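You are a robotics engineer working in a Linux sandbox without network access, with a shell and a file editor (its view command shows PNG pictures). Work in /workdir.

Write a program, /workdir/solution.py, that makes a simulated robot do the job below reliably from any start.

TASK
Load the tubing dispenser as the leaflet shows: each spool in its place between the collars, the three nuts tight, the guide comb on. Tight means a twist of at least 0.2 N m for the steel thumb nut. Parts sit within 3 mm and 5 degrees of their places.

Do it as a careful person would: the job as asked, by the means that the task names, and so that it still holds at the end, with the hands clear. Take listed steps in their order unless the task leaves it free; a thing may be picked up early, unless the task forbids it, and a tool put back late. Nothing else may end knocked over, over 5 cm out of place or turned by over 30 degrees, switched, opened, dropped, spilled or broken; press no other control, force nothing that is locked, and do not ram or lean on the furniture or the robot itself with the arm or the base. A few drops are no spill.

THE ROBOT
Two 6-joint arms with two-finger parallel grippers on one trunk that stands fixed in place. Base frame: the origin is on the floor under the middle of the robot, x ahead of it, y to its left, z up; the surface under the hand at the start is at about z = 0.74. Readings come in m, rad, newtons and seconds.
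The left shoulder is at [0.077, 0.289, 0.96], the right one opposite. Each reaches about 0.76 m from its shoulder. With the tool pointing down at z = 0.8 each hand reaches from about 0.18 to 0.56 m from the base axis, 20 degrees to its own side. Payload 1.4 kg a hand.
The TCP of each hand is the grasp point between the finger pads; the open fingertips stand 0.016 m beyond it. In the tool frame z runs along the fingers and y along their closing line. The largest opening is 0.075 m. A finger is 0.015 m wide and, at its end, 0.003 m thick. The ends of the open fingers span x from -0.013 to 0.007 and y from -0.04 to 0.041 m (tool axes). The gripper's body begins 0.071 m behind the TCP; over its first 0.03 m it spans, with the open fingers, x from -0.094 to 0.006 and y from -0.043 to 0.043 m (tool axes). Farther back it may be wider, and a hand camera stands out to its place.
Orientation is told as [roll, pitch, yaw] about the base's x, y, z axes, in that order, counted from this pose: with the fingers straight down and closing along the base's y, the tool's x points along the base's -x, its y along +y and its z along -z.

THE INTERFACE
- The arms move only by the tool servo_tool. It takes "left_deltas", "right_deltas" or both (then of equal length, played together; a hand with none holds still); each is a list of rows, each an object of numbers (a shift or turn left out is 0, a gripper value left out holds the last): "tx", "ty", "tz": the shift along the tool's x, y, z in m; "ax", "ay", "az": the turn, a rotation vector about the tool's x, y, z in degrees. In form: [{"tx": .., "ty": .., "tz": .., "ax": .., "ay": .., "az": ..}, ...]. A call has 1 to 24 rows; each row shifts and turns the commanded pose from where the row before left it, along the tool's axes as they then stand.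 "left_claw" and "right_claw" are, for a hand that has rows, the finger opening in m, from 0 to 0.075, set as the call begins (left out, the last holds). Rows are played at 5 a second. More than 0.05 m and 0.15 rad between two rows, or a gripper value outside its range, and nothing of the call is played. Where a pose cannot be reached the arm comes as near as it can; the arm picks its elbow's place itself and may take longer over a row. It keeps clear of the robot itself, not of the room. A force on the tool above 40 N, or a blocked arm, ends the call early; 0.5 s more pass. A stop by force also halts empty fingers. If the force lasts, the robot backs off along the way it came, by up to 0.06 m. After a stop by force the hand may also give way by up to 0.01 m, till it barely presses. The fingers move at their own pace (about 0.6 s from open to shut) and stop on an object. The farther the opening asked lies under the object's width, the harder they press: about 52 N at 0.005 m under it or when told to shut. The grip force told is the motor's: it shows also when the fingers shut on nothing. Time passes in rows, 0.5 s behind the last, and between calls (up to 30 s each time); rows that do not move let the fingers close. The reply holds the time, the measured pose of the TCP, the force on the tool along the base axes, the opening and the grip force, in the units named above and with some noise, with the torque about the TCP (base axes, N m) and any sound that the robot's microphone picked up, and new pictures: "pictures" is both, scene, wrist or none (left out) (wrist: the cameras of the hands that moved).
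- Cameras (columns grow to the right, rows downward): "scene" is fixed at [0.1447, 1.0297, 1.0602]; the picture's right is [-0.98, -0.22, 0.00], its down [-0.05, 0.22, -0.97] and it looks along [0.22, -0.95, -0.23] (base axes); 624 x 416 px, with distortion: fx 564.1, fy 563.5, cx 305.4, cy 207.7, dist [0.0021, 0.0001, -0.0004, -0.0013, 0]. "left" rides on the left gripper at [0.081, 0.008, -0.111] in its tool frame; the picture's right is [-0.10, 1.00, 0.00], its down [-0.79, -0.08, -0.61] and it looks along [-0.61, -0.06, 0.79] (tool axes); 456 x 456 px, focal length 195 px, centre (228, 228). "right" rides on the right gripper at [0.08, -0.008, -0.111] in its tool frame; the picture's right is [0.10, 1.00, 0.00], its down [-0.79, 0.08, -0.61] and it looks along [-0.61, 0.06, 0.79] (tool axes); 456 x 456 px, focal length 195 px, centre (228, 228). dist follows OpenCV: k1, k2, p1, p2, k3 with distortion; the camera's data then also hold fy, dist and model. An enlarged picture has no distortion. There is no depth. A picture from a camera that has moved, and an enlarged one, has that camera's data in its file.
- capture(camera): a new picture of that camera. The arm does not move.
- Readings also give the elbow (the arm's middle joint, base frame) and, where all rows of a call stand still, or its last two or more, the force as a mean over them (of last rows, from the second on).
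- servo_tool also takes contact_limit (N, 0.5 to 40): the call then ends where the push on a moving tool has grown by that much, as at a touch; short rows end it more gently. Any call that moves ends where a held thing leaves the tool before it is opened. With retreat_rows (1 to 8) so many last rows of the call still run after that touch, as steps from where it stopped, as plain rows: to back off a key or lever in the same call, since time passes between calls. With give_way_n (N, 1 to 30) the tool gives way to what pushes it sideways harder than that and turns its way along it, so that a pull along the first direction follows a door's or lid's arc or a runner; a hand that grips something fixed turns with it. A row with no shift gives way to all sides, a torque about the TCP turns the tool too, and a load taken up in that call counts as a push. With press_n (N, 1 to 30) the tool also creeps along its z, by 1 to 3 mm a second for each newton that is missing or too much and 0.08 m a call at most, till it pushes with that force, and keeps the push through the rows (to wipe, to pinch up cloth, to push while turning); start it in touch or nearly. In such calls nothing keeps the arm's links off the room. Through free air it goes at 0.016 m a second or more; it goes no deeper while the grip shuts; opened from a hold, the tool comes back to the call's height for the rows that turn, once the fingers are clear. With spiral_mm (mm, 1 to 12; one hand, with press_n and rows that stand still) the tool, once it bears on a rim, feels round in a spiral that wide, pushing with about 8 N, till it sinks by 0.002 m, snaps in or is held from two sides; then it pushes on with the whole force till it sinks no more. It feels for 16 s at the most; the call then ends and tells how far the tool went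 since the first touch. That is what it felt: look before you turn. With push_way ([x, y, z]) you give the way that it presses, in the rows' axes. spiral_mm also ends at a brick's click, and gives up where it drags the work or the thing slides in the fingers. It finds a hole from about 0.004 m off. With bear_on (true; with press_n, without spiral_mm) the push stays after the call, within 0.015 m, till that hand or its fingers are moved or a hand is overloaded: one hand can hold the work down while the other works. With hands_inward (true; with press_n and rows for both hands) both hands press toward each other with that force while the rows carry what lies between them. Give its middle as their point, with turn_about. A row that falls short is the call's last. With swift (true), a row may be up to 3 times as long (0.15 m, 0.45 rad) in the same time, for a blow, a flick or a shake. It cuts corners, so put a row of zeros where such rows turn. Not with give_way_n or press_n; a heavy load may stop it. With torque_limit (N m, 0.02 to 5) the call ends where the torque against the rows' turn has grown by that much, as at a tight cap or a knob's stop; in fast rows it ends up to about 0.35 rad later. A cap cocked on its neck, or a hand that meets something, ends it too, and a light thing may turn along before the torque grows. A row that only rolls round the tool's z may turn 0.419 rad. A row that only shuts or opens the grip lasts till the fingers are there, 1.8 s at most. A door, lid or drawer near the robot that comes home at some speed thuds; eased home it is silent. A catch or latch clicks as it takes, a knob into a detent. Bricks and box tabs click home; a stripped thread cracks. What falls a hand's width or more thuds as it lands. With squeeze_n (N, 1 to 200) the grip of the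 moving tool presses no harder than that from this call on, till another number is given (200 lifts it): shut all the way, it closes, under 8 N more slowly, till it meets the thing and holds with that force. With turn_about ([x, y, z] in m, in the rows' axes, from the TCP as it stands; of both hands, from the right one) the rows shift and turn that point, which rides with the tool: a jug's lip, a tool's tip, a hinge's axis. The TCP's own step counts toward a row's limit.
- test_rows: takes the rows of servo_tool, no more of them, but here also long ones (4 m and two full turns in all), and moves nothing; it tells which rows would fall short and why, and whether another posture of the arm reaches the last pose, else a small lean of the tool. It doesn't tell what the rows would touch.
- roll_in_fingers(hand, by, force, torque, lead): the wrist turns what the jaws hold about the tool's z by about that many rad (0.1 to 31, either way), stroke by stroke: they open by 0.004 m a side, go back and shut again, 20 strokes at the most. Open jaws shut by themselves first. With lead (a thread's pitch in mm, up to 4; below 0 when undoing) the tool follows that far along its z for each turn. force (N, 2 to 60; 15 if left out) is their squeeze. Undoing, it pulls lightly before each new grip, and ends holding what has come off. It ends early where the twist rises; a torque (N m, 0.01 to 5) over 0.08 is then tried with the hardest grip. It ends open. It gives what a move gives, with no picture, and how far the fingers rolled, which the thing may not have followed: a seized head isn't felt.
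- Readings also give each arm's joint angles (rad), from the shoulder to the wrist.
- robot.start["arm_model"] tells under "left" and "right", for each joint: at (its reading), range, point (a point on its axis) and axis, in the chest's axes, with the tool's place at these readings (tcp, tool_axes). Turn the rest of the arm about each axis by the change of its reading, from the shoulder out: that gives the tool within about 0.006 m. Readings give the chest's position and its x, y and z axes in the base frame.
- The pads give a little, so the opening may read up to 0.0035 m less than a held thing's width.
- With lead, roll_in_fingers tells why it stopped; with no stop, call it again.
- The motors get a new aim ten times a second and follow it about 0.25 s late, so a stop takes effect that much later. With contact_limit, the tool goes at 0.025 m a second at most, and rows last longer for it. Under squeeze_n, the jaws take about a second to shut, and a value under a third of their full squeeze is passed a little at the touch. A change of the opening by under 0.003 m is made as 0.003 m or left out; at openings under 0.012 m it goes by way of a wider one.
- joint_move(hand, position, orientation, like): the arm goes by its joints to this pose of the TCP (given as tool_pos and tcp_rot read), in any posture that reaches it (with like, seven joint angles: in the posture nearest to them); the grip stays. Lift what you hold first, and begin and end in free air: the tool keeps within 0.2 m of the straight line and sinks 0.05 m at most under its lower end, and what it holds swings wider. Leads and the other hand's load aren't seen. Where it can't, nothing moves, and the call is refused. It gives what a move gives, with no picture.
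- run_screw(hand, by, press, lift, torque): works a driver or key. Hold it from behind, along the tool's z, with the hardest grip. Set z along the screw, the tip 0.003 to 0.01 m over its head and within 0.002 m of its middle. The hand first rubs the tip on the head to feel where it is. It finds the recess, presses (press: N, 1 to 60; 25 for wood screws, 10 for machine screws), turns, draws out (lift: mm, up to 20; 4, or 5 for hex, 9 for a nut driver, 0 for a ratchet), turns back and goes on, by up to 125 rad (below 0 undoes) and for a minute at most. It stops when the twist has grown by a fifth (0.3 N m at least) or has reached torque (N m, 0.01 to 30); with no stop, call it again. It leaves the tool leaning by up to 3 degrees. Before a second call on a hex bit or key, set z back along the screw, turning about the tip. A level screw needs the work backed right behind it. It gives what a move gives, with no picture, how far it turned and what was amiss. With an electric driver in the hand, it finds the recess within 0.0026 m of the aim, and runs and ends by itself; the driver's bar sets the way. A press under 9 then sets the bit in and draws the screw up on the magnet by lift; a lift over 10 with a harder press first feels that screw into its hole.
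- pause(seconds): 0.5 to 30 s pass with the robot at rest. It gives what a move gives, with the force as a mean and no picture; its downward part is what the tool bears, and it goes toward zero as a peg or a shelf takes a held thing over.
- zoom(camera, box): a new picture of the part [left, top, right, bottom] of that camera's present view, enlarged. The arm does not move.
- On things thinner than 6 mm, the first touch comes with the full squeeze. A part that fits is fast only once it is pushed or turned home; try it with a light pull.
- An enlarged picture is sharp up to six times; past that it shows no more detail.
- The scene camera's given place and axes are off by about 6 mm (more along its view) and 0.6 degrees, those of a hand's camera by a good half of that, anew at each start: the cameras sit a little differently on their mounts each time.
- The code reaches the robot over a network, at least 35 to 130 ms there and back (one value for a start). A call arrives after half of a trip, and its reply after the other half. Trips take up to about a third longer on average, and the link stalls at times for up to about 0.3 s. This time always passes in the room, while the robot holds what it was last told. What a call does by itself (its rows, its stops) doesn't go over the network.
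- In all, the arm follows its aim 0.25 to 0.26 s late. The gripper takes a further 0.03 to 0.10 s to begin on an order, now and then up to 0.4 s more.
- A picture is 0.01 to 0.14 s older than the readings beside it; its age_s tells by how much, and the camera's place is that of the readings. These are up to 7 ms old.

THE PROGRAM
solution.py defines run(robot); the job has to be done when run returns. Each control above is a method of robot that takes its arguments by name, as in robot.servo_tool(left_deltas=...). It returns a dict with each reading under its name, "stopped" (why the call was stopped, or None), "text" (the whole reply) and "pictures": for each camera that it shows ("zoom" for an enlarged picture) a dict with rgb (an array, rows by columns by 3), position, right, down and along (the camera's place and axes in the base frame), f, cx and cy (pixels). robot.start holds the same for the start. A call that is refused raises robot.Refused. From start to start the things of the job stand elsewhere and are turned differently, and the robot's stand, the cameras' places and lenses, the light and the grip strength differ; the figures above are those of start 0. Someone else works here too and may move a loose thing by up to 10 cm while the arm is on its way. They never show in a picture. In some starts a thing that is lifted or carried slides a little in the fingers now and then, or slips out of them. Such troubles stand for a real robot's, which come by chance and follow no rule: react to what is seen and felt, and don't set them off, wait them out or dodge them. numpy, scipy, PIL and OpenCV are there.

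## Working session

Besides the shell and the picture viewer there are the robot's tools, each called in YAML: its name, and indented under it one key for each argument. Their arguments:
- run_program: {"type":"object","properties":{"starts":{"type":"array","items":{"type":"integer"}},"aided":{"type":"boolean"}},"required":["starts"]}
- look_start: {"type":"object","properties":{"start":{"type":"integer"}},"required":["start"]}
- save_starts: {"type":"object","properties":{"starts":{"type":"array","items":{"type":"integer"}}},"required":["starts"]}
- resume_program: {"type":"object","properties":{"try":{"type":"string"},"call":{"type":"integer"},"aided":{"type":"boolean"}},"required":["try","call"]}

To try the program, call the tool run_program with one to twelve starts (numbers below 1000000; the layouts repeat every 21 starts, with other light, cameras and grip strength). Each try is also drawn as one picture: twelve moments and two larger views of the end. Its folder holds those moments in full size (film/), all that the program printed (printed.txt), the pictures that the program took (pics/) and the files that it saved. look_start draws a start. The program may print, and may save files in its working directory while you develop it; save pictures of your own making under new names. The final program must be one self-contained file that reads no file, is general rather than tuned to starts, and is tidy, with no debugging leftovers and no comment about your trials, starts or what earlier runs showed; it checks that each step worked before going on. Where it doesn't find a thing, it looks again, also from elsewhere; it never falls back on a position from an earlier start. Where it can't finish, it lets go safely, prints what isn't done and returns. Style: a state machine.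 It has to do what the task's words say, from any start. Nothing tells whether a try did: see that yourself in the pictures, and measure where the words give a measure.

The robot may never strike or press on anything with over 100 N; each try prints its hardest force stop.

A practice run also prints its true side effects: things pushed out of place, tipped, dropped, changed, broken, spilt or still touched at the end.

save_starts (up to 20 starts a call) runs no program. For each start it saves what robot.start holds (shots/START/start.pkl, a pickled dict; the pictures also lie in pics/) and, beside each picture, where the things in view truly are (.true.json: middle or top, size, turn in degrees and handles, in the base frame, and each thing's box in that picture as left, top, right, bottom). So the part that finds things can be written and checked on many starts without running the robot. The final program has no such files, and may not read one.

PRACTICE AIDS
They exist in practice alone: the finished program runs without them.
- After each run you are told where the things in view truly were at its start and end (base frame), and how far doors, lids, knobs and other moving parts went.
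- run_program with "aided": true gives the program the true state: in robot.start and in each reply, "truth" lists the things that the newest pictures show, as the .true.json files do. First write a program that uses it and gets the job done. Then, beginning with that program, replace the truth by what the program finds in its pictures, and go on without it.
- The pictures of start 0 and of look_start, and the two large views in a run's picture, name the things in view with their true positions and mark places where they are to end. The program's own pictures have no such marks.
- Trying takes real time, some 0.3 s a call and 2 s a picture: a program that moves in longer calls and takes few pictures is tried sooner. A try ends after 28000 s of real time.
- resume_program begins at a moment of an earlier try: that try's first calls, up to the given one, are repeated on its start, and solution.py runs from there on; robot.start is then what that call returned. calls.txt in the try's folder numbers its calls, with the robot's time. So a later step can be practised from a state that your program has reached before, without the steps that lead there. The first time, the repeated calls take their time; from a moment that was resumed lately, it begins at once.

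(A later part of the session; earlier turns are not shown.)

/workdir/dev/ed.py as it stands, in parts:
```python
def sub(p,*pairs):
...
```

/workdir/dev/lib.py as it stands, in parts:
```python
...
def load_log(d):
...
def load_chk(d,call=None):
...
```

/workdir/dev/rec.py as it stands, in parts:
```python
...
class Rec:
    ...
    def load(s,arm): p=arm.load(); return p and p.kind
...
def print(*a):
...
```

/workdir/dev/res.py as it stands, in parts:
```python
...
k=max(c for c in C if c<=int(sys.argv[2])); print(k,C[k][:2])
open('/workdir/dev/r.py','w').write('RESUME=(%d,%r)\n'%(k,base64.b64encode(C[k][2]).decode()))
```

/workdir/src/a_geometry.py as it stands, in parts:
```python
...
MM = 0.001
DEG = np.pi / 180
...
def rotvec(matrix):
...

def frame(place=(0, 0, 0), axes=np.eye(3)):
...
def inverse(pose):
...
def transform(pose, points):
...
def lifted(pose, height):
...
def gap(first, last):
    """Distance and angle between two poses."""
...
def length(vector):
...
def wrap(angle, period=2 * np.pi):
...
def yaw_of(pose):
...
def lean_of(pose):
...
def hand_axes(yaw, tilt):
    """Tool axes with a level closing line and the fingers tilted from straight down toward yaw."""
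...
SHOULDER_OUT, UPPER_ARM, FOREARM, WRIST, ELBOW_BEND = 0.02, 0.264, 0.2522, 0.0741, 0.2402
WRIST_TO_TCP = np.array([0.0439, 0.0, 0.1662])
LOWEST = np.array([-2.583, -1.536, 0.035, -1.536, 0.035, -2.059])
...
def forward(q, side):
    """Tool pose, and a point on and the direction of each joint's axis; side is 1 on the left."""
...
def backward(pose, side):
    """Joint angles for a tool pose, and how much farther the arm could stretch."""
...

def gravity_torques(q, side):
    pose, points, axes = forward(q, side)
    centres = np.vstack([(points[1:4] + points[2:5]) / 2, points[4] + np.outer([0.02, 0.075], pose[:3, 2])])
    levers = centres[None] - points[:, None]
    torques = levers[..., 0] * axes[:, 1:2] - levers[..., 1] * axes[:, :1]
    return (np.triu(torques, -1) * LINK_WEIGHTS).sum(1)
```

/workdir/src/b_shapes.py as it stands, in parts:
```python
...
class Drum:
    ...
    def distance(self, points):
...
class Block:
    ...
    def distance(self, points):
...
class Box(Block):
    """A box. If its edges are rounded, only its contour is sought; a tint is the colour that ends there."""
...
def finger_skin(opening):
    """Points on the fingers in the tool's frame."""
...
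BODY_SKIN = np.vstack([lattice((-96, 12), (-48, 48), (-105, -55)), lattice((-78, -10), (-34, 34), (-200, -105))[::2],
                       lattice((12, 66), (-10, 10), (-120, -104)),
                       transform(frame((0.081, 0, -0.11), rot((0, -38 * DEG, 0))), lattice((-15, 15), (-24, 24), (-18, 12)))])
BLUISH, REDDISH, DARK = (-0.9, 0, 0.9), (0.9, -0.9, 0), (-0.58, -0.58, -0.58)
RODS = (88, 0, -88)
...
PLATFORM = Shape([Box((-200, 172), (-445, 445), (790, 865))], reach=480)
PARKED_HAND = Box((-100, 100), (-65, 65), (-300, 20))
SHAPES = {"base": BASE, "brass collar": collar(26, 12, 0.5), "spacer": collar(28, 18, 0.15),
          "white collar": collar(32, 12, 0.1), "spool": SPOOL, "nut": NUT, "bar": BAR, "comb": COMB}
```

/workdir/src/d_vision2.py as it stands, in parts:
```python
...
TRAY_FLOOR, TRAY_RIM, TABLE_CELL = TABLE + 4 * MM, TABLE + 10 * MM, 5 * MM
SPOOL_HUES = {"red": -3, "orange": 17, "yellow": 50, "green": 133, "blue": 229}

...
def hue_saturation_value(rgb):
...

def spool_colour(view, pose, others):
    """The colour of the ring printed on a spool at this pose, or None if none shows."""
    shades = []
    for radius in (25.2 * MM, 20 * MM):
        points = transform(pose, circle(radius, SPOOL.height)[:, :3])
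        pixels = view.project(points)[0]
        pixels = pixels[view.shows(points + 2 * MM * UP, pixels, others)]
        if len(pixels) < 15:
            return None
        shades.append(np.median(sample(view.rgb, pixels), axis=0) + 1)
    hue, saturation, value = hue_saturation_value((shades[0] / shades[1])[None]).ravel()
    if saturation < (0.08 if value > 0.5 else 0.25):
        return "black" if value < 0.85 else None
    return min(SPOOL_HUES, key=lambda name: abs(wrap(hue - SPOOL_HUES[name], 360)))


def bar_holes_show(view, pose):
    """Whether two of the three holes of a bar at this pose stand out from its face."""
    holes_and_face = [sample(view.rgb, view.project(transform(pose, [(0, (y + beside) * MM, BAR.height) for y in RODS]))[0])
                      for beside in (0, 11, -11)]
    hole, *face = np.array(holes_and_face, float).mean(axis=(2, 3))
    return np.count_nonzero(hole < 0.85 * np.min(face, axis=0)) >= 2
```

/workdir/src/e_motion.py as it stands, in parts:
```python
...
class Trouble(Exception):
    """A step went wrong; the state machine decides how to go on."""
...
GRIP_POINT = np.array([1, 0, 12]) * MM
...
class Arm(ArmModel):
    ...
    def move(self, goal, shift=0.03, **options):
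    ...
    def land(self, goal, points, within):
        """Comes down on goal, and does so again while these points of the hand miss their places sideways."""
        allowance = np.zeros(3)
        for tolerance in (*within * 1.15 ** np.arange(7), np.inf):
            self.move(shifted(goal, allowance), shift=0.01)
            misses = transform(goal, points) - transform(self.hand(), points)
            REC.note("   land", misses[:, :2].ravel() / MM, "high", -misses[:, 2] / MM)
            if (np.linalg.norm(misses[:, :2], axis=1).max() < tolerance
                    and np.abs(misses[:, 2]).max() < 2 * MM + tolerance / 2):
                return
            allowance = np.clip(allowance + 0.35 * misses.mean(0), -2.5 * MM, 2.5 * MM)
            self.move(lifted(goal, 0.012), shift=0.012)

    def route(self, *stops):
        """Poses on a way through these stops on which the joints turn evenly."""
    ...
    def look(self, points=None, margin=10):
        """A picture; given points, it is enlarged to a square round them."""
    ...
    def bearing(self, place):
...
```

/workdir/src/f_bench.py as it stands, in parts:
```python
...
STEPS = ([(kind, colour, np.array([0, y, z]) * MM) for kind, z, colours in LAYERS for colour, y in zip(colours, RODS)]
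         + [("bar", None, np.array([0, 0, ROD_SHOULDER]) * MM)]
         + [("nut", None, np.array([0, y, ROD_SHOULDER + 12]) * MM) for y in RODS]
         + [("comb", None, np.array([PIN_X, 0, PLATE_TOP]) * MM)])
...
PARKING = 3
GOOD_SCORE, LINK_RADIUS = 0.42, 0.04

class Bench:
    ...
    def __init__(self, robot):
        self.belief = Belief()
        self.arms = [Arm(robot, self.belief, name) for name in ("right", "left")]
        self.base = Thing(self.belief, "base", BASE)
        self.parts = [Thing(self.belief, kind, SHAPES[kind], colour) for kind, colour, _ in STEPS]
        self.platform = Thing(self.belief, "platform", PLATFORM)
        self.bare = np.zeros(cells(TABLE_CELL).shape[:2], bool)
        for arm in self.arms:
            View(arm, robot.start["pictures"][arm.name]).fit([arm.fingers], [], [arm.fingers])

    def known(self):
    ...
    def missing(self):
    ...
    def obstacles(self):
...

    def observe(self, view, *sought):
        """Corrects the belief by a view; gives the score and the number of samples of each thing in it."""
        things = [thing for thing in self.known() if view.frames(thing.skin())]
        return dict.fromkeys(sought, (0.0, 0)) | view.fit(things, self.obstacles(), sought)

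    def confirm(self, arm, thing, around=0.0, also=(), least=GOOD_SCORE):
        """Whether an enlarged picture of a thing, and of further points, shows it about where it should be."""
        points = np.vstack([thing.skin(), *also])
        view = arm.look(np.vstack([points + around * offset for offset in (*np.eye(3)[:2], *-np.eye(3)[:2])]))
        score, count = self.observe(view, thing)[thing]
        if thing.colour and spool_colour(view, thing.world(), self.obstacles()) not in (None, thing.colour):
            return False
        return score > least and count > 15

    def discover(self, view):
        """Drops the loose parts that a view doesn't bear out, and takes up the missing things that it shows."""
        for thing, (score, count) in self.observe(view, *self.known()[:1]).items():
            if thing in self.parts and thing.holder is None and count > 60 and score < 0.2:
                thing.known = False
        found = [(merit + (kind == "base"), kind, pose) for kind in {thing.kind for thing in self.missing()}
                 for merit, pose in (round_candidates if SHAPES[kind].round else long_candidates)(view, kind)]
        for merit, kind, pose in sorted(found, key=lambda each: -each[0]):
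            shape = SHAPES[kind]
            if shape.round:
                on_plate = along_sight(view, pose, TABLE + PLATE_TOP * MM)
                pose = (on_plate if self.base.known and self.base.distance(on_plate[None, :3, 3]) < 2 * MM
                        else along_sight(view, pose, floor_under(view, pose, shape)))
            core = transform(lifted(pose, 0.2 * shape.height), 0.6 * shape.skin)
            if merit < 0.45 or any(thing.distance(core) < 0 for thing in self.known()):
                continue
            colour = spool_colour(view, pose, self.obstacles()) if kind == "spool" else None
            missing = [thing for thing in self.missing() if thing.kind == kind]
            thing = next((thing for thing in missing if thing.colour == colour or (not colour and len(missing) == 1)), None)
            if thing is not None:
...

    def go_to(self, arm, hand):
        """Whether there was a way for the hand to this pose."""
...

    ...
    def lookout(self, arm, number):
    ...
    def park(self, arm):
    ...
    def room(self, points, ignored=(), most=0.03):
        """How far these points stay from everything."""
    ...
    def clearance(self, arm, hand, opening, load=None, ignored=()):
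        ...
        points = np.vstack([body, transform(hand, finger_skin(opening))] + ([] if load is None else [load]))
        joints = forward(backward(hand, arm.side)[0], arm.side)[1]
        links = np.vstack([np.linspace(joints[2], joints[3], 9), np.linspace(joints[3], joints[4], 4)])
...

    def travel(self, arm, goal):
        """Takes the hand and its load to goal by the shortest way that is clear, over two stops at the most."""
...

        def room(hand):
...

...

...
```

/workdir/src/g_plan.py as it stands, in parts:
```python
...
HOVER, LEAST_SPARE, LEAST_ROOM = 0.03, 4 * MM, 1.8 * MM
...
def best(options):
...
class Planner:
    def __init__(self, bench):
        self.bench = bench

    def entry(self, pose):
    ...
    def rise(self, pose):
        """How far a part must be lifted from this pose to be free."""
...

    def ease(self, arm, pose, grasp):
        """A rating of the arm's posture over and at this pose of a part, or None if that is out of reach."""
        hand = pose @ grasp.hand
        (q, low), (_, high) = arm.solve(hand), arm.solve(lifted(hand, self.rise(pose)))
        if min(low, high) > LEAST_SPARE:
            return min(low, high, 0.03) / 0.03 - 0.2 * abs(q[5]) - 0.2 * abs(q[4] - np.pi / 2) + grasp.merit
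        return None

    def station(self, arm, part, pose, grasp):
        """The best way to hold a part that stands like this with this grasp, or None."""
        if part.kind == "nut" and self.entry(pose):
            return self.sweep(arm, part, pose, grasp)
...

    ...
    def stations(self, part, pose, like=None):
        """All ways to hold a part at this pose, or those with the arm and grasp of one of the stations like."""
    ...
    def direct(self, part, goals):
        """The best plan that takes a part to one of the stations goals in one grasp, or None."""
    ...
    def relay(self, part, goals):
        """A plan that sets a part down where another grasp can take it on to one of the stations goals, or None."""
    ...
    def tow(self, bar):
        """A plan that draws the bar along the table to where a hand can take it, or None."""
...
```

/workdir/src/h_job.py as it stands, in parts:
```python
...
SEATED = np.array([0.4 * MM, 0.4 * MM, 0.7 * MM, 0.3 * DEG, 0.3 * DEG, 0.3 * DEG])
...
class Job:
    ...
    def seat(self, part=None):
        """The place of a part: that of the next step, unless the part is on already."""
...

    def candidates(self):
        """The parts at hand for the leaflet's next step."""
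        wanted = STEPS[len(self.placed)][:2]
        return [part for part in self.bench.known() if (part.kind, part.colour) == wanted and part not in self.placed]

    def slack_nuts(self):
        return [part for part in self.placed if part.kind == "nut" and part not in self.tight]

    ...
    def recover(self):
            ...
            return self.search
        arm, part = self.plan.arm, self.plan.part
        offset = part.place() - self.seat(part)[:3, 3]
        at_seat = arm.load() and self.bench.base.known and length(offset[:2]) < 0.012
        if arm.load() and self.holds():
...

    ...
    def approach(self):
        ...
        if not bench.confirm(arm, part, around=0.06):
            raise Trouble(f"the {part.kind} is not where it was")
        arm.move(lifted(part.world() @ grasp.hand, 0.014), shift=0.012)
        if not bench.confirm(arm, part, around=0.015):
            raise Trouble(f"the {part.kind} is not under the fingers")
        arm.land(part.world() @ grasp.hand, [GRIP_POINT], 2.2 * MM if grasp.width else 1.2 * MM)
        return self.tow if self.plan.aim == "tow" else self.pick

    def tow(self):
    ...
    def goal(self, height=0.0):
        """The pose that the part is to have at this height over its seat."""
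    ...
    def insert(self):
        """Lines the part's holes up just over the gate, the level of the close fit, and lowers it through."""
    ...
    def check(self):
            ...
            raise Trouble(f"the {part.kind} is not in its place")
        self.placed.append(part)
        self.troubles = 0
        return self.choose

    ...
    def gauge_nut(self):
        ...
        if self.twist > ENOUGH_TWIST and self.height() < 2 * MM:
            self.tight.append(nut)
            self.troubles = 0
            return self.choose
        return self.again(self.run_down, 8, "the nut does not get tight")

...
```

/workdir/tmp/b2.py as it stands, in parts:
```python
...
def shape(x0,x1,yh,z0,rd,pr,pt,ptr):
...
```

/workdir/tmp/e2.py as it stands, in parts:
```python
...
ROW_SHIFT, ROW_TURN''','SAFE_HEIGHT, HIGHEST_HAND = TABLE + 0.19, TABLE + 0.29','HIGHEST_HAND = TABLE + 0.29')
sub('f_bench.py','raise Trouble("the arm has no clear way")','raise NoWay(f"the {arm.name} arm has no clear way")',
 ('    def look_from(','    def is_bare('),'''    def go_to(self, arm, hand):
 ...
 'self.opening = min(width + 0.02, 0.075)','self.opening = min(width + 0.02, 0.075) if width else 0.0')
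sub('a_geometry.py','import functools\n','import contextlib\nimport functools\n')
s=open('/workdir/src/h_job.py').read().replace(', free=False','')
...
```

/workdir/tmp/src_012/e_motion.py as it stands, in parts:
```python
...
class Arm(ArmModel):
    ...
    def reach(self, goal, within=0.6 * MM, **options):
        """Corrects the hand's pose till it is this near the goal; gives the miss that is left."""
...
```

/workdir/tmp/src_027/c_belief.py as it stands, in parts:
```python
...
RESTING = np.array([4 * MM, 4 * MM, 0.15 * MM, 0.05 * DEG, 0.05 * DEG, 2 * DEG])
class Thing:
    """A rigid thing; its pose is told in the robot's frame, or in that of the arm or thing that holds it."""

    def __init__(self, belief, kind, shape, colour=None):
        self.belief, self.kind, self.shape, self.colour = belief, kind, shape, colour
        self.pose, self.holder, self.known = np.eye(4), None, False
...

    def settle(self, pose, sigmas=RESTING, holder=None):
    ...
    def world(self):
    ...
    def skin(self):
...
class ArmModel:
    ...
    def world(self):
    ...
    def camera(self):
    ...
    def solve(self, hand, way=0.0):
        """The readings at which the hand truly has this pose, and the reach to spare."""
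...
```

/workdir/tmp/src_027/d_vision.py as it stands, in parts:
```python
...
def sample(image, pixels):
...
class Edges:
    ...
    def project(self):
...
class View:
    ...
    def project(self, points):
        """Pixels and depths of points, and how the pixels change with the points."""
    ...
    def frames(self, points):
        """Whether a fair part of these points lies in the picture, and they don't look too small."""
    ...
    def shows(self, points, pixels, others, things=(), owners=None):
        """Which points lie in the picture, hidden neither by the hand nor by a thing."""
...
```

```bash
cd /workdir; cp -r src tmp/src_028; cat > tmp/e1.py <<'E'
import sys; sys.path.insert(0,'/workdir/dev')
from ed import sub
sub('d_vision2.py',
 'SPOOL_HUES = {"red": -3, "orange": 17, "yellow": 50, "green": 133, "blue": 229}',
 'SPOOL_HUES = {"red": (-5, 15), "orange": (23, 12), "yellow": (52, 17), "green": (130, 40), "blue": (222, 35)}',
 ('def spool_colour','def bar_holes_show'),
 '''def tubing_colour(view, spool, others):
    """The colour of the tubing on a spool, or None if too little of it shows."""
    toward = transform(inverse(spool.world()), view.arm.camera()[:3, 3])
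    angles, heights = np.meshgrid(np.arctan2(toward[1], toward[0]) + np.linspace(-0.9, 0.9, 9), np.linspace(6, 30, 7))
    points = np.dstack([26.7 * np.cos(angles), 26.7 * np.sin(angles), heights]).reshape(-1, 3) * MM
    points = transform(spool.world(), points)
    pixels = view.project(points)[0]
    pixels = pixels[view.shows(points, pixels, others, [spool], np.zeros(len(points), int))]
    if len(pixels) < 16:
        return None
    hue, saturation, value = hue_saturation_value(sample(view.rgb, pixels))
    shares = {name: np.mean((np.abs(wrap(hue - wanted, 360)) < within) & (saturation > 0.25))
              for name, (wanted, within) in SPOOL_HUES.items()}
    shares["black"] = np.mean((saturation < 0.25) & (value < 110))
    return next((name for name, share in shares.items() if share > 0.6), None)


''')
sub('c_belief.py','def __init__(self, belief, kind, shape, colour=None):\n        self.belief, self.kind, self.shape, self.colour = belief, kind, shape, colour',
 'def __init__(self, belief, kind, shape):\n        self.belief, self.kind, self.shape, self.colour = belief, kind, shape, None')
sub('a_geometry.py','def gravity_torques(q, side):','''def skeleton(hand, side):
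    """Points along the links of the arm, and in the motor that stands out from its wrist."""
    _, (_, shoulder, elbow, knuckle, wrist, _), axes = forward(backward(hand, side)[0], side)
    motor = wrist + WRIST_MOTOR * side * axes[4]
    links = (shoulder, elbow, 8), (elbow, knuckle, 9), (knuckle, wrist, 4), (knuckle, motor, 4), (wrist, motor, 3)
    return np.vstack([np.linspace(*link)[1:] for link in links])


def gravity_torques(q, side):''',
 'WRIST_TO_TCP = np.array([0.0439, 0.0, 0.1662])','WRIST_TO_TCP, WRIST_MOTOR = np.array([0.0439, 0.0, 0.1662]), 0.056')
sub('b_shapes.py','PARKED_HAND = Box((-100, 100), (-65, 65), (-300, 20))\n','',
 'BLUISH, REDDISH','HAND_CORE = np.array([(-44, 0, -125), (-60, 0, -80), (-20, 0, -80), (-15, 0, -40), (0, 0, -10), (25, 0, -110), (70, 0, -110)]) * MM\nBLUISH, REDDISH')
sub('f_bench.py',
 'Thing(self.belief, kind, SHAPES[kind], colour) for kind, colour, _ in STEPS','Thing(self.belief, kind, SHAPES[kind]) for kind, _, _ in STEPS',
 ('    def observe(','    def discover('),
 '''    def observe(self, view, *sought):
        """Corrects the belief by a view; gives the score and the number of samples of each thing in it."""
        return dict.fromkeys(sought, (0.0, 0)) | self.fit(view, [thing for thing in self.known() if view.frames(thing.skin())], sought)

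    def fit(self, view, things, sought):
        """Fits things to a view, and reads the colour of the spools that show well."""
        scores = view.fit(things, self.obstacles(), sought)
        for thing, (score, count) in scores.items():
            if thing.kind == "spool" and score > GOOD_SCORE and count > 25:
                thing.colour = tubing_colour(view, thing, self.obstacles()) or thing.colour
        return scores

    def confirm(self, arm, thing, around=0.0, also=(), least=GOOD_SCORE):
        """Whether an enlarged picture of a thing, and of further points, shows it or what it bears where it should be."""
        points = np.vstack([thing.skin(), *also])
        view = arm.look(np.vstack([points + around * offset for offset in (*np.eye(3)[:2], *-np.eye(3)[:2])]))
        group = [thing] + [part for part in self.known() if part.holder is thing]
        found = self.observe(view, *group)
        scores, counts = np.array([found[each] for each in group]).T
        return (scores[0] > least and counts[0] > 15) or (scores @ counts > least * counts.sum() and counts.sum() > 100)

''',
 ('            if merit < 0.45 or any(','    def go_to('),
 '''            thing = next((thing for thing in self.missing() if thing.kind == kind), None)
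            if thing is not None and merit > 0.45 and all(other.distance(core) > 0 for other in self.known()):
                thing.settle(pose, RESTING * (3, 3, 1, 1, 1, 1))
                thing.colour = None
                score, count = self.fit(view, [thing], [thing])[thing]
                thing.known = (score > GOOD_SCORE and count > (25 if shape.round else 100)
                               and (kind != "bar" or bar_holes_show(view, thing.world())))

''',
 ('        joints = forward(backward(hand, arm.side)','    def travel('),
 '''        return min(body[:, 2].min() - TRAY_RIM, self.room(points, ignored), self.elbow_room(arm, hand),
                   self.room(skeleton(hand, arm.side), [*ignored, self.platform], 0.03 + LINK_RADIUS) - LINK_RADIUS)

    def elbow_room(self, arm, hand):
        """How far the arm stays from the other one when that is parked."""
        own, other = (np.vstack([skeleton(pose, side), transform(pose, HAND_CORE)])
                      for pose, side in ((hand, arm.side), (self.lookout(self.other(arm), PARKING), -arm.side)))
        return np.linalg.norm(own[:, None] - other, axis=2).min() - ARMS_APART

''',
 'GOOD_SCORE, LINK_RADIUS = 0.42, 0.04','GOOD_SCORE, LINK_RADIUS, ARMS_APART = 0.42, 0.04, 0.11')
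E
python3 tmp/e1.py; python3 dev/res.py 028_start0 51
cat > dev/x_probe.py <<'E'
def test(job,arm,pose):
    step=inverse(arm.command)@pose
    return REC.test_rows(**{arm.name+'_deltas':[dict(zip(("tx","ty","tz","ax","ay","az"),[*step[:3,3].tolist(),*(rotvec(step)/DEG).tolist()]))]})['text']
def HOOK(job):
    b=job.bench; R=np.random.default_rng(0); out=[]
    for a in b.arms: b.park(a)
    for arm in b.arms:
        n=0
        while n<250:
            place=np.array([R.uniform(0.18,0.5),-arm.side*R.uniform(0.05,0.35),R.uniform(0.76,1.0)])
            hand=frame(place,hand_axes(arm.bearing(place)+R.uniform(-0.9,0.9),R.uniform(-10,60)*DEG))
            q,spare=arm.solve(hand)
            if spare<0.004: continue
            e=b.elbow_room(arm,hand)
            if not -0.05<e<0.07: continue
            n+=1; out.append((arm.name,e,q,test(job,arm,forward(q,arm.side)[0])))
    _pk.dump(out,open('probe.pkl','wb'))
STOP=lambda job:True
E
dev/build.sh dev/rec.py dev/x_probe.py dev/r.py
```

```text
51 ('approach', 0)
1884 solution.py
```

resume_program:
  try: "028_start0"
  call: 51
  aided: true

```text
start 0: the program ran to its end; ended at 150 s after 500 calls; force stops 0; side effects: none; picture: runs/030_start0/film.png
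truly, at the start (base frame, m): brass foot collar middle [0.287, -0.171, 0.75], turned -86.0 degrees; brass foot collar middle [0.291, -0.232, 0.75], turned -86.0 degrees; brass foot collar middle [0.295, -0.294, 0.75], turned -86.0 degrees; black tubing spool middle [0.357, 0.417, 0.762], turned -23.0 degrees; red tubing spool middle [0.265, 0.333, 0.762], turned 177.0 degrees; blue tubing spool middle [0.445, 0.413, 0.762], turned 17.0 degrees; black spacer middle [0.349, -0.166, 0.753], turned -86.0 degrees; black spacer middle [0.353, -0.228, 0.753], turned -86.0 degrees; black spacer middle [0.357, -0.29, 0.753], turned -86.0 degrees; yellow tubing spool middle [0.441, 0.325, 0.762], turned -103.0 degrees; green tubing spool middle [0.269, 0.421, 0.762], turned -63.0 degrees; orange tubing spool middle [0.353, 0.329, 0.762], turned -143.0 degrees; white brake collar middle [0.41, -0.162, 0.75], turned -86.0 degrees; white brake collar middle [0.415, -0.224, 0.75], turned -86.0 degrees; white brake collar middle [0.419, -0.286, 0.75], turned -86.0 degrees; top bar middle [0.276, 0.112, 0.746], turned 95.0 degrees
truly, at the end (base frame, m): brass foot collar middle [0.287, -0.171, 0.75], turned -86.0 degrees; brass foot collar middle [0.291, -0.232, 0.75], turned -86.0 degrees; brass foot collar middle [0.295, -0.294, 0.75], turned -86.0 degrees; black tubing spool middle [0.357, 0.417, 0.762], turned -23.0 degrees; red tubing spool middle [0.265, 0.333, 0.762], turned 177.0 degrees; blue tubing spool middle [0.445, 0.413, 0.762], turned 17.0 degrees; black spacer middle [0.349, -0.166, 0.753], turned -86.0 degrees; black spacer middle [0.353, -0.228, 0.753], turned -86.0 degrees; black spacer middle [0.357, -0.29, 0.753], turned -86.0 degrees; yellow tubing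 spool middle [0.441, 0.325, 0.762], turned -103.0 degrees; green tubing spool middle [0.269, 0.421, 0.762], turned -63.0 degrees; orange tubing spool middle [0.353, 0.329, 0.762], turned -143.0 degrees; white brake collar middle [0.41, -0.162, 0.75], turned -86.0 degrees; white brake collar middle [0.415, -0.224, 0.75], turned -86.0 degrees; white brake collar middle [0.419, -0.286, 0.75], turned -86.0 degrees; top bar middle [0.276, 0.112, 0.746], turned 95.0 degrees
placed 0 tight 0 calls 551 real 111 s
```

```bash
cd /workdir; cat > tmp/p1.py <<'E'
import pickle,numpy as np
np.set_printoptions(precision=2,suppress=True)
o=pickle.load(open('runs/030_start0/probe.pkl','rb'))
for lo in np.arange(-0.05,0.07,0.01):
    s=[x for x in o if lo<=x[1]<lo+0.01]
    print('%.2f'%lo,len(s),'other',sum('other arm' in x[3] for x in s),'body',sum("body" in x[3] for x in s),'else',sum('short' in x[3] and 'other arm' not in x[3] and 'body' not in x[3] for x in s))
for x in sorted(o,key=lambda x:-x[1]):
    if 'short' in x[3] and x[1]>0.0: print(x[0],'%.3f'%x[1],x[2],x[3][38:130])
E
python3 tmp/p1.py | head -60
```

```text
-0.05 21 other 10 body 3 else 0
-0.04 24 other 8 body 5 else 0
-0.03 31 other 12 body 2 else 0
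-0.02 36 other 6 body 10 else 0
-0.01 43 other 4 body 9 else 0
0.00 41 other 0 body 5 else 0
0.01 41 other 0 body 10 else 0
0.02 43 other 0 body 6 else 0
0.03 45 other 0 body 4 else 0
0.04 51 other 0 body 7 else 0
0.05 82 other 0 body 9 else 0
0.06 42 other 0 body 5 else 0
left 0.068 [ 1.32  0.62  1.94 -0.41  1.53  0.  ]  1: the arm would meet the robot's body; short by 0.097 m and 0.279 rad; no clear posture re
left 0.068 [ 1.35  0.71  1.91 -0.4   1.73  0.17]  1: the arm would meet the robot's body; short by 0.136 m and 0.332 rad; no clear posture re
right 0.067 [ 1.19  0.74  1.82 -0.16  1.67  0.13] w 1: the arm would meet the robot's body; short by 0.118 m and 0.262 rad; another posture of
left 0.063 [1.34 0.56 1.69 0.54 1.88 0.8 ]  1: the arm would meet the robot's body; short by 0.044 m and 0.052 rad; no clear posture re
right 0.063 [ 1.26  0.54  1.79  0.12  1.47 -0.13] w 1: the arm would meet the robot's body; short by 0.045 m and 0.122 rad; no clear posture r
right 0.059 [ 1.22  0.81  1.74 -0.05  2.18  0.72] w 1: the arm would meet the robot's body; short by 0.148 m and 0.227 rad; no clear posture r
left 0.058 [ 1.4   0.61  1.92 -0.18  2.27  0.62]  1: the arm would meet the robot's body; short by 0.092 m and 0.192 rad; no clear posture re
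right 0.058 [1.2  0.68 1.65 0.5  1.55 0.03] w 1: the arm would meet the robot's body; short by 0.053 m and 0.14 rad; no clear posture re
left 0.054 [ 1.38  0.7   1.87 -0.38  1.89  0.27]  1: the arm would meet the robot's body; short by 0.118 m and 0.262 rad; no clear posture re
right 0.053 [ 1.27  0.7   1.67  0.33  1.41 -0.34] w 1: the arm would meet the robot's body; short by 0.136 m and 0.436 rad; no clear posture r
right 0.052 [ 1.34  0.66  1.93 -0.52  1.89  0.19] w 1: the arm would meet the robot's body; short by 0.109 m and 0.262 rad; no clear posture r
right 0.052 [ 1.24  0.68  1.78 -0.17  1.24 -0.32] w 1: the arm would meet the robot's body; short by 0.094 m and 0.297 rad; no clear posture r
left 0.051 [ 1.24  0.78  1.69 -0.15  1.85  0.31]  1: the arm would meet the robot's body; short by 0.115 m and 0.227 rad; no clear posture re
left 0.051 [ 1.32  0.7   1.72 -0.08  1.82  0.29]  1: the arm would meet the robot's body; short by 0.074 m and 0.157 rad; no clear posture re
right 0.049 [1.41 0.5  1.78 0.23 1.95 0.52] w 1: the arm would meet the robot's body; short by 0.035 m and 0.07 rad; no clear posture re
right 0.049 [ 1.19  0.84  1.74 -0.34  0.89 -0.54] w 1: the arm would meet the robot's body; short by 0.171 m and 0.611 rad; no clear posture r
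right 0.046 [1.28 0.78 1.6  0.38 1.79 0.62] w 1: the arm would meet the robot's body; short by 0.084 m and 0.122 rad; no clear posture r
left 0.046 [ 1.17  0.91  1.34  0.87  1.53 -0.05]  1: the arm would meet the robot's body; short by 0.019 m and 0.052 rad; no clear posture re
left 0.044 [ 1.36  0.93  1.67 -0.48  1.65  0.09]  1: the arm would meet the robot's body; short by 0.206 m and 0.489 rad; no clear posture re
left 0.041 [ 1.27  0.69  1.42  0.82  1.36 -0.74]  1: the arm would meet the robot's body; short by 0.094 m and 0.419 rad; no clear posture re
left 0.040 [1.3  0.69 1.66 0.01 1.7  0.18]  1: the arm would meet the robot's body; short by 0.038 m and 0.087 rad; no clear posture re
left 0.038 [1.32 0.84 1.51 0.18 1.53 0.  ]  1: the arm would meet the robot's body; short by 0.154 m and 0.367 rad; no clear posture re
left 0.038 [ 1.2   0.77  1.51  0.44  1.45 -0.2 ]  1: the arm would meet the robot's body; short by 0.032 m and 0.087 rad; no clear posture re
right 0.034 [ 1.27  0.87  1.6  -0.05  2.08  0.56] w 1: the arm would meet the robot's body; short by 0.153 m and 0.227 rad; no clear posture r
right 0.031 [1.46 0.58 1.77 0.19 2.14 0.73] w 1: the arm would meet the robot's body; short by 0.061 m and 0.087 rad; no clear posture r
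right 0.029 [ 1.32  0.77  1.6  -0.09  1.44 -0.13] w 1: the arm would meet the robot's body; short by 0.131 m and 0.349 rad; no clear posture r
left 0.028 [ 1.31  0.68  1.69 -0.25  1.38 -0.09]  1: the arm would meet the robot's body; short by 0.009 m and 0.035 rad; no clear posture re
right 0.026 [ 1.16  0.83  1.61 -0.2   0.81 -0.58] w 1: the arm would meet the robot's body; short by 0.084 m and 0.314 rad; no clear posture r
left 0.026 [1.36 0.82 1.59 0.02 2.18 0.64]  1: the arm would meet the robot's body; short by 0.114 m and 0.192 rad; no clear posture re
left 0.022 [1.33 0.89 1.43 0.02 2.2  0.57]  1: the arm would meet the robot's body; short by 0.113 m and 0.192 rad; no clear posture re
left 0.022 [1.26 0.83 1.18 0.99 1.6  0.53]  1: the arm would meet the robot's body; short by 0.042 m and 0.07 rad; no clear posture rea
right 0.016 [1.2  0.96 1.22 0.92 1.52 0.56] w 1: the arm would meet the robot's body; short by 0.057 m and 0.087 rad; no clear posture r
left 0.016 [1.3  0.92 1.38 0.15 1.88 0.42]  1: the arm would meet the robot's body; short by 0.113 m and 0.192 rad; no clear posture re
left 0.016 [ 1.23  0.87  1.13  1.05  1.52 -0.14]  1: the arm would meet the robot's body; short by 0.011 m and 0.035 rad; no clear posture re
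left 0.015 [ 1.25  0.87  1.44  0.14  1.39 -0.18]  1: the arm would meet the robot's body; short by 0.076 m and 0.209 rad; no clear posture re
left 0.014 [ 1.32  0.94  1.05  1.05  1.5  -0.4 ]  1: the arm would meet the robot's body; short by 0.11 m and 0.384 rad; no clear posture rea
right 0.014 [1.3  0.86 1.43 0.19 2.33 0.78] w 1: the arm would meet the robot's body; short by 0.099 m and 0.157 rad; no clear posture r
left 0.014 [1.21 1.21 0.82 1.24 1.47 0.38]  1: the arm would meet the robot's body; short by 0.082 m and 0.14 rad; no clear posture rea
right 0.013 [ 1.32  0.96  1.2   0.77  1.49 -0.27] w 1: the arm would meet the robot's body; short by 0.166 m and 0.489 rad; no clear posture r
right 0.011 [1.41 0.84 1.56 0.04 2.08 0.58] w 1: the arm would meet the robot's body; short by 0.132 m and 0.209 rad; no clear posture r
right 0.010 [ 1.37  1.28  0.95 -0.07  2.1   0.36] w 1: the arm would meet the robot's body; short by 0.24 m and 0.401 rad; another posture of 
left 0.008 [1.38 1.07 1.24 0.15 2.22 0.69]  1: the arm would meet the robot's body; short by 0.177 m and 0.262 rad; no clear posture re
left 0.006 [ 1.2   0.77  1.38  0.22  1.02 -0.5 ]  1: the arm would meet the robot's body; short by 0.004 m and 0.017 rad; no clear posture re
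left 0.003 [ 1.3   1.15  0.72  1.39  1.57 -0.26]  1: the arm would meet the robot's body; short by 0.093 m and 0.314 rad; no clear posture re
left 0.002 [1.19 1.12 0.87 1.22 1.45 0.69]  1: the arm would meet the robot's body; short by 0.034 m and 0.035 rad; no clear posture re
left 0.001 [1.24 0.92 1.17 0.75 1.53 0.01]  1: the arm would meet the robot's body; short by 0.04 m and 0.105 rad; no clear posture rea
```

```bash
cd /workdir; cat > tmp/p2.py <<'E'
import sys; sys.path.insert(0,'/workdir/dev')
from lib import *
o=pickle.load(open('runs/030_start0/probe.pkl','rb'))
o=[x for x in o if 'other arm' not in x[3]]
y=np.array(['body' in x[3] for x in o])
P=[]
for n,e,q,t in o:
    s=1 if n=='left' else -1; h=forward(q,s)[0]
    P.append(np.vstack([skeleton(h,s),transform(h,HAND_CORE)])*(1,s,1))
P=np.array(P); print(P.shape,y.sum(),len(y))
res=[]
for hw in (0.0,0.03,0.06,0.1,0.15,0.2):
  for x1 in (-0.05,0,0.03,0.06,0.1):
    for z0,z1 in ((0.8,1.0),(0.8,1.1),(0.8,1.15),(0.8,1.2),(0.8,1.3),(0.8,1.5),(1.0,1.5),(1.1,1.5)):
        ex=np.stack([P[...,0]-x1,np.abs(P[...,1])-hw,np.maximum(z0-P[...,2],P[...,2]-z1)],-1)
        d=np.linalg.norm(ex.clip(0),axis=-1); D=d.min(1)
        thr=D[y].max(); res.append(((D[~y]<thr).sum(),hw,x1,z0,z1,thr,np.bincount(d.argmin(1)[y],minlength=30)))
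for r in sorted(res,key=lambda r:r[0])[:6]: print(r)
E
python3 tmp/p2.py
```

```text
(460, 30, 3) 75 460
(np.int64(89), 0.06, 0.1, 0.8, 1.1, np.float64(0.06268082718373442), array([ 0,  0,  0,  0,  0,  8, 17, 19, 12, 11,  2,  1,  1,  0,  0,  0,  0,  0,  0,  0,  0,  0,  0,  0,  0,  0,  0,  0,  0,  4]))
(np.int64(92), 0.03, 0.1, 0.8, 1.1, np.float64(0.07124601433773291), array([ 0,  0,  0,  0,  0,  0, 12, 19, 24, 11,  5,  3,  1,  0,  0,  0,  0,  0,  0,  0,  0,  0,  0,  0,  0,  0,  0,  0,  0,  0]))
(np.int64(100), 0.0, 0.1, 0.8, 1.1, np.float64(0.08317285046140989), array([ 0,  0,  0,  0,  0,  0,  0, 13, 22, 19, 12,  7,  2,  0,  0,  0,  0,  0,  0,  0,  0,  0,  0,  0,  0,  0,  0,  0,  0,  0]))
(np.int64(110), 0.06, 0.06, 0.8, 1.1, np.float64(0.09991100675531758), array([ 0,  0,  0,  0,  0, 20, 15, 18, 11,  5,  0,  1,  0,  0,  0,  0,  0,  0,  0,  0,  0,  0,  0,  0,  0,  0,  0,  0,  0,  5]))
(np.int64(112), 0.15, -0.05, 0.8, 1.0, np.float64(0.16208300526856684), array([ 0, 31, 41,  0,  0,  0,  0,  0,  0,  0,  0,  0,  0,  0,  0,  0,  0,  0,  0,  0,  0,  0,  0,  0,  0,  0,  0,  0,  0,  3]))
(np.int64(113), 0.03, 0.06, 0.8, 1.1, np.float64(0.10950565824274186), array([ 0,  0,  0,  0,  0,  0, 19, 20, 18,  9,  4,  2,  0,  0,  0,  0,  0,  0,  0,  0,  0,  0,  0,  0,  0,  0,  0,  0,  0,  3]))
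```

View /workdir/runs/028_start15/film/10_1406s.png

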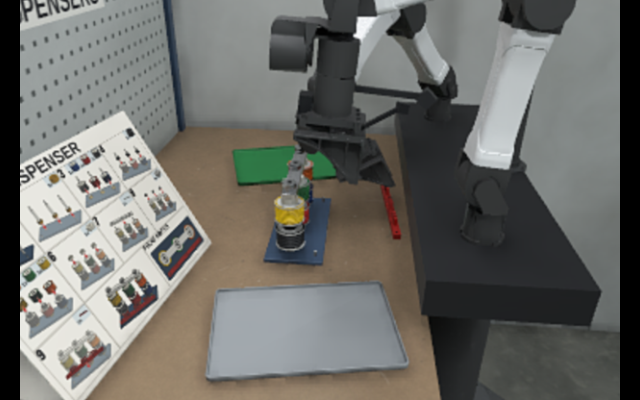

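```bash
cd /workdir; cat > tmp/p2.py <<'E'
import sys; sys.path.insert(0,'/workdir/dev')
from lib import *
o=pickle.load(open('runs/030_start0/probe.pkl','rb'))
o=[x for x in o if 'other arm' not in x[3]]
R=[]
for n,e,q,t in o:
    s=1 if n=='left' else -1; h=forward(q,s)[0]
    pts=transform(h,np.vstack([BODY_SKIN,finger_skin(0.075)]))
    d=PLATFORM.solids[0].distance(pts); dl=PLATFORM.solids[0].distance(skeleton(h,s)[4:])
    R.append((d.min(),'body' in t,dl.min(),pts[d.argmin()],h[:3,3],t[60:100]))
R.sort(key=lambda r:r[0])
print('body hits, largest model clearances:')
for r in [r for r in R if r[1]][-8:]: print('%.3f %.3f'%(r[0],r[2]),r[3],r[4],r[5])
print('free, smallest:')
for r in [r for r in R if not r[1]][:14]: print('%.3f %.3f'%(r[0],r[2]),r[3],r[4])
E
python3 tmp/p2.py
```

```text
body hits, largest model clearances:
-0.011 0.116 [ 0.16 -0.13  0.85] [ 0.22 -0.16  0.8 ]  the robot's body; short by 0.032 m and 
-0.011 0.114 [ 0.16 -0.2   0.85] [ 0.22 -0.19  0.79]  the robot's body; short by 0.029 m and 
-0.010 0.079 [0.16 0.05 0.8 ] [0.26 0.17 0.77] t the robot's body; short by 0.118 m and
-0.010 0.122 [0.16 0.18 0.85] [0.23 0.2  0.81] t the robot's body; short by 0.017 m and
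-0.010 0.163 [ 0.14 -0.28  0.86] [ 0.18 -0.27  0.87]  the robot's body; short by 0.03 m and 0
-0.008 0.159 [ 0.16 -0.25  0.86] [ 0.2  -0.26  0.87]  the robot's body; short by 0.004 m and 
-0.008 0.061 [0.15 0.12 0.8 ] [0.3  0.15 0.77] t the robot's body; short by 0.148 m and
-0.007 0.151 [ 0.17 -0.12  0.86] [ 0.21 -0.12  0.84]  the robot's body; short by 0.011 m and 
free, smallest:
-0.017 0.117 [0.15 0.15 0.85] [0.23 0.25 0.82]
-0.012 0.121 [0.16 0.19 0.85] [0.27 0.3  0.85]
-0.009 0.134 [ 0.16 -0.11  0.86] [ 0.27 -0.15  0.81]
-0.007 0.136 [ 0.16 -0.05  0.86] [ 0.28 -0.13  0.8 ]
-0.007 0.132 [ 0.17 -0.16  0.85] [ 0.2  -0.13  0.82]
-0.007 0.147 [ 0.17 -0.13  0.86] [ 0.21 -0.12  0.84]
-0.006 0.138 [0.17 0.1  0.86] [0.26 0.18 0.83]
-0.006 0.143 [ 0.17 -0.19  0.86] [ 0.21 -0.18  0.84]
-0.005 0.144 [0.16 0.23 0.86] [0.2  0.2  0.84]
-0.004 0.146 [ 0.15 -0.27  0.86] [ 0.19 -0.27  0.87]
-0.004 0.124 [0.17 0.22 0.86] [0.22 0.22 0.82]
-0.004 0.126 [ 0.17 -0.21  0.86] [ 0.23 -0.18  0.81]
-0.003 0.134 [0.17 0.06 0.86] [0.25 0.2  0.87]
-0.002 0.152 [0.12 0.12 0.86] [0.24 0.21 0.9 ]
```

```bash
cd /workdir; cat > tmp/e2.py <<'E'
import sys; sys.path.insert(0,'/workdir/dev')
from ed import sub
sub('e_motion.py',
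 'for tolerance in (*within * 1.15 ** np.arange(7), np.inf):','for tolerance in (*within * 1.15 ** np.arange(7), 5 * MM):',
 '''                return
            allowance = np.clip(''','''                return
            if np.abs(misses).max() > 0.012:
                break
            allowance = np.clip(''',
 '''            self.move(lifted(goal, 0.012), shift=0.012)
''','''            self.move(lifted(goal, 0.012), shift=0.012)
        raise Trouble(f"the {self.name} hand does not get to its goal")
''')
sub('g_plan.py',
 '''    def __init__(self, bench):
        self.bench = bench
''','''    def __init__(self, bench):
        self.bench, self.failed = bench, []
''',
 ('    def ease(','    def station('),
 '''    def ease(self, arm, pose, grasp):
        """A rating of the arm's posture over and at this pose of a part, or None if that is out of reach."""
        hands = pose @ grasp.hand, lifted(pose @ grasp.hand, self.rise(pose))
        (q, low), (_, high) = map(arm.solve, hands)
        if min(low, high) < LEAST_SPARE or (arm.side * pose[1, 3] < -0.1 and self.bench.elbow_room(arm, hands[1]) < 0.025):
            return None
        failures = sum(plan.arm is arm and gap(plan.grasp.hand, grasp.hand)[1] < 12 * DEG for plan in self.failed)
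        return (min(low, high, 0.03) / 0.03 - 0.2 * abs(q[5]) - 0.2 * abs(q[4] - np.pi / 2)
                + grasp.merit - 0.25 * failures)

''')
sub('h_job.py',
 ('    def candidates(self)','    def slack_nuts'),
 '''    def candidates(self):
        """The parts at hand for the leaflet's next step; for want of the right spool, those of unknown colour."""
        kind, colour, _ = STEPS[len(self.placed)]
        loose = [part for part in self.bench.known() if part.kind == kind and part not in self.placed]
        return [part for part in loose if part.colour == colour] or [part for part in loose if part.colour is None]

''',
 '''        arm, part = self.plan.arm, self.plan.part
        offset = part.place()''','''        arm, part = self.plan.arm, self.plan.part
        self.planner.failed.append(self.plan)
        offset = part.place()''',
 '''            raise Trouble(f"the {part.kind} is not where it was")
''','''            raise Trouble(f"the {part.kind} is not where it was")
        if part not in self.candidates():
            return self.choose
''',
 '''            raise Trouble(f"the {part.kind} is not under the fingers")
''','''            raise Trouble(f"the {part.kind} is not under the fingers")
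        if part.colour != STEPS[len(self.placed)][1]:
            raise Trouble("the spool's colour is not to be made out")
''',
 '''        self.placed.append(part)
        self.troubles = 0
''','''        self.placed.append(part)
        self.troubles, self.planner.failed = 0, []
''',
 '''            self.tight.append(nut)
            self.troubles = 0
''','''            self.tight.append(nut)
            self.troubles, self.planner.failed = 0, []
''')
E
python3 tmp/e2.py
cat > tmp/s2.py <<'E'
import sys; sys.path.insert(0,'/workdir/dev')
from lib import *
def show(p): return p and '%s %s tilt %.0f along %.0f merits %.2f %.2f short %.0f'%(p.aim,p.arm.name,(180-lean_of(p.grasp.hand)/DEG)*np.sign(p.grasp.hand[0,2] if p.part.kind!='bar' else 1),transform(p.grasp.hand,GRIP_POINT)[1]*1000,p.source.merit,p.goal.merit,p.goal.short*1000)
for d in sys.argv[1:]:
    C=pickle.load(open('/workdir/runs/'+d+'/chk.pkl','rb')); job=load_chk('/workdir/runs/'+d,min(C)); P=job.planner; P.failed=[]; b=job.bench; b.bare[:]=True
    t=time.process_time(); out=[]
    log,_=load_log('/workdir/runs/'+d); T=[x for x in log[0][2]['truth'] if 'spool' in x['name']]
    for p in b.parts:
        if p.kind=='spool': p.colour=min(T,key=lambda x:length(np.array(x['centre'])[:2]-p.place()[:2]))['name'].split()[0]
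    print(d,'base',b.base.place()[:2],'%.0f'%(yaw_of(b.base.pose)/DEG),[(p.kind,p.place()[:2].round(2).tolist(),round(yaw_of(p.pose)/DEG)) for p in b.parts if p.kind in('bar','comb')],'missing',[p.kind for p in b.missing()])
    for i in range(len(STEPS)):
        c=job.candidates()
        if not c:
            part=next(p for p in b.parts if p.kind==STEPS[i][0] and p not in job.placed and (not p.known or p.colour not in [s[1] for s in STEPS[i:]] or p.kind!='spool')) if True else None
        else:
            goals=P.stations(c[0],job.seat()); p=best(P.direct(x,goals) for x in c); part=p.part if p else c[0]
            if p is None:
                p=P.relay(part,goals) or (part.kind=='bar' and goals and P.tow(part)) or None
            if p is None or p.aim!='seat' or p.merit<0.45 or part.kind in('bar','comb'): print('    ',i+1,part.kind,len(goals),show(p))
        part.settle(job.seat(),SEATED,b.base); job.placed.append(part)
    print('    %.0f s'%(time.process_time()-t),flush=True)
E
(timeout 570 python3 tmp/s2.py 028_start15 028_start0 028_start10 028_start1 028_start2 028_start3 028_start4 028_start6 028_start7 > tmp/o1.txt 2>&1 &
timeout 570 python3 tmp/s2.py 028_start8 028_start12 028_start16 027_start5 027_start9 027_start11 027_start14 027_start19 > tmp/o2.txt 2>&1; wait); cat tmp/o1.txt tmp/o2.txt | cut -c1-200
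```

```text
028_start15 base [0.39 0.11] -1 [('bar', [0.26, 0.07], -10), ('comb', [0.19, 0.01], 3)] missing ['spool']
     16 bar 72 seat right tilt 32 along 0 merits 0.85 0.75 short 0
     20 comb 12 seat right tilt -25 along 0 merits 0.47 -0.23 short 0
    29 s
028_start0 base [0.39 0.08] 1 [('bar', [0.27, 0.12], 6), ('comb', [0.19, 0.1], 2)] missing ['spool']
     16 bar 77 seat right tilt 24 along 0 merits 0.82 0.77 short 0
     20 comb 4 aside left tilt -5 along 0 merits 0.63 0.69 short 0
    42 s
028_start10 base [0.44 0.03] 1 [('bar', [0.32, -0.02], 11), ('comb', [0.23, 0.08], -5)] missing ['spool']
     5 spool 21 seat left tilt 10 along 0 merits 0.72 0.09 short 49
     16 bar 77 seat left tilt 24 along 0 merits 0.84 0.71 short 0
     20 comb 8 aside left tilt -5 along 0 merits 0.67 0.74 short 0
    41 s
028_start1 base [0.44 0.08] 1 [('bar', [0.29, 0.07], 5), ('comb', [0.23, 0.06], 7)] missing ['spool']
     16 bar 73 seat right tilt 32 along 0 merits 0.77 0.72 short 0
     20 comb 8 aside right tilt -5 along 0 merits 0.62 0.80 short 0
    45 s
028_start2 base [0.54 0.03] 1 [('bar', [0.68, -0.07], 0), ('comb', [0.42, 0.05], 10)] missing ['spool', 'spool']
     16 bar 57 tow right tilt 43 along -88 merits 0.99 0.52 short 0
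     20 comb 8 seat right tilt 40 along 0 merits 0.70 0.69 short 0
    34 s
028_start3 base [0.44 0.17] -0 [('bar', [0.34, 0.15], 1), ('comb', [0.23, 0.09], -1)] missing ['spool']
     16 bar 59 seat left tilt 24 along 0 merits 0.67 0.63 short 0
     20 comb 4 aside left tilt -5 along 0 merits 0.66 0.77 short 0
    33 s
028_start4 base [0.44 0.  ] -3 [('bar', [0.55, -0.05], 7), ('comb', [0.28, -0.01], 6)] missing ['spool', 'spool']
     16 bar 77 seat left tilt 48 along 0 merits 0.54 0.52 short 0
     20 comb 8 aside right tilt 5 along 0 merits 0.71 0.73 short 0
    35 s
028_start6 base [0.47 0.12] 1 [('bar', [0.35, 0.06], -7), ('comb', [0.27, 0.1], -5)] missing ['spool']
     16 bar 59 seat left tilt 24 along 0 merits 0.70 0.66 short 0
     17 nut 14 aside right tilt 35 along 0 merits 0.93 0.93 short 0
     20 comb 8 aside left tilt 0 along 0 merits 0.73 0.78 short 0
    44 s
028_start7 base [ 0.39 -0.05] -1 [('bar', [0.27, -0.07], -11), ('comb', [0.21, 0.01], -1)] missing ['spool']
     16 bar 77 seat left tilt 24 along 0 merits 0.79 0.77 short 0
     20 comb 8 aside left tilt -5 along 0 merits 0.61 0.80 short 0
    44 s
028_start8 base [0.48 0.02] 1 [('bar', [0.64, 0.07], -4), ('comb', [0.35, 0.09], 12)] missing ['spool']
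     16 bar 72 tow left tilt 37 along 88 merits 0.99 0.57 short 0
     20 comb 8 seat right tilt 40 along 0 merits 0.67 0.68 short 0
    50 s
028_start12 base [0.48 0.06] -0 [('bar', [0.34, 0.05], 2), ('comb', [0.27, 0.07], 6)] missing ['spool']
     16 bar 66 seat left tilt 24 along 0 merits 0.76 0.69 short 0
     20 comb 8 aside left tilt 0 along 0 merits 0.67 0.83 short 0
    37 s
028_start16 base [0.59 0.03] 0 [('bar', [0.47, 0.03], -5), ('comb', [0.41, 0.05], -1)] missing ['spool', 'spool']
     16 bar 33 seat left tilt 48 along -30 merits 0.34 -1.03 short 0
     20 comb 8 seat left tilt 40 along 0 merits 0.68 0.72 short 0
    17 s
027_start5 base [0.54 0.01] -1 [('bar', [0.42, 0.04], -13), ('comb', [0.34, -0.01], 7)] missing []
     16 bar 55 seat left tilt 48 along -30 merits 0.28 0.10 short 0
     20 comb 8 seat right tilt 40 along 0 merits 0.66 0.69 short 0
    24 s
027_start9 base [0.54 0.13] 1 [('bar', [0.42, 0.12], -5), ('comb', [0.34, 0.08], 10)] missing []
     13 white collar 13 aside right tilt 25 along 0 merits 0.99 1.00 short 0
     16 bar 52 seat left tilt 40 along 0 merits 0.51 0.49 short 0
     17 nut 12 aside right tilt 25 along 0 merits 0.99 1.00 short 0
     20 comb 8 aside left tilt 25 along 0 merits 0.75 0.98 short 0
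    51 s
027_start11 base [0.54 0.01] -1 [('bar', [0.42, -0.03], 10), ('comb', [0.33, 0.05], 6)] missing []
     16 bar 49 seat right tilt 48 along -58 merits 0.19 -0.10 short 0
     20 comb 8 aside left tilt 25 along 0 merits 0.76 0.99 short 0
    31 s
027_start14 base [0.54 0.07] -0 [('bar', [0.41, 0.11], 1), ('comb', [0.34, 0.04], -14)] missing []
     16 bar 59 seat left tilt 48 along 0 merits 0.47 0.46 short 0
     20 comb 8 seat left tilt 40 along 0 merits 0.71 0.72 short 0
    21 s
027_start19 base [0.49 0.16] -1 [('bar', [0.38, 0.23], -11), ('comb', [0.29, 0.1], -3)] missing []
     16 bar 52 seat left tilt 24 along 0 merits 0.58 0.64 short 0
     20 comb 5 aside left tilt 10 along 0 merits 0.75 0.91 short 0
    33 s
```

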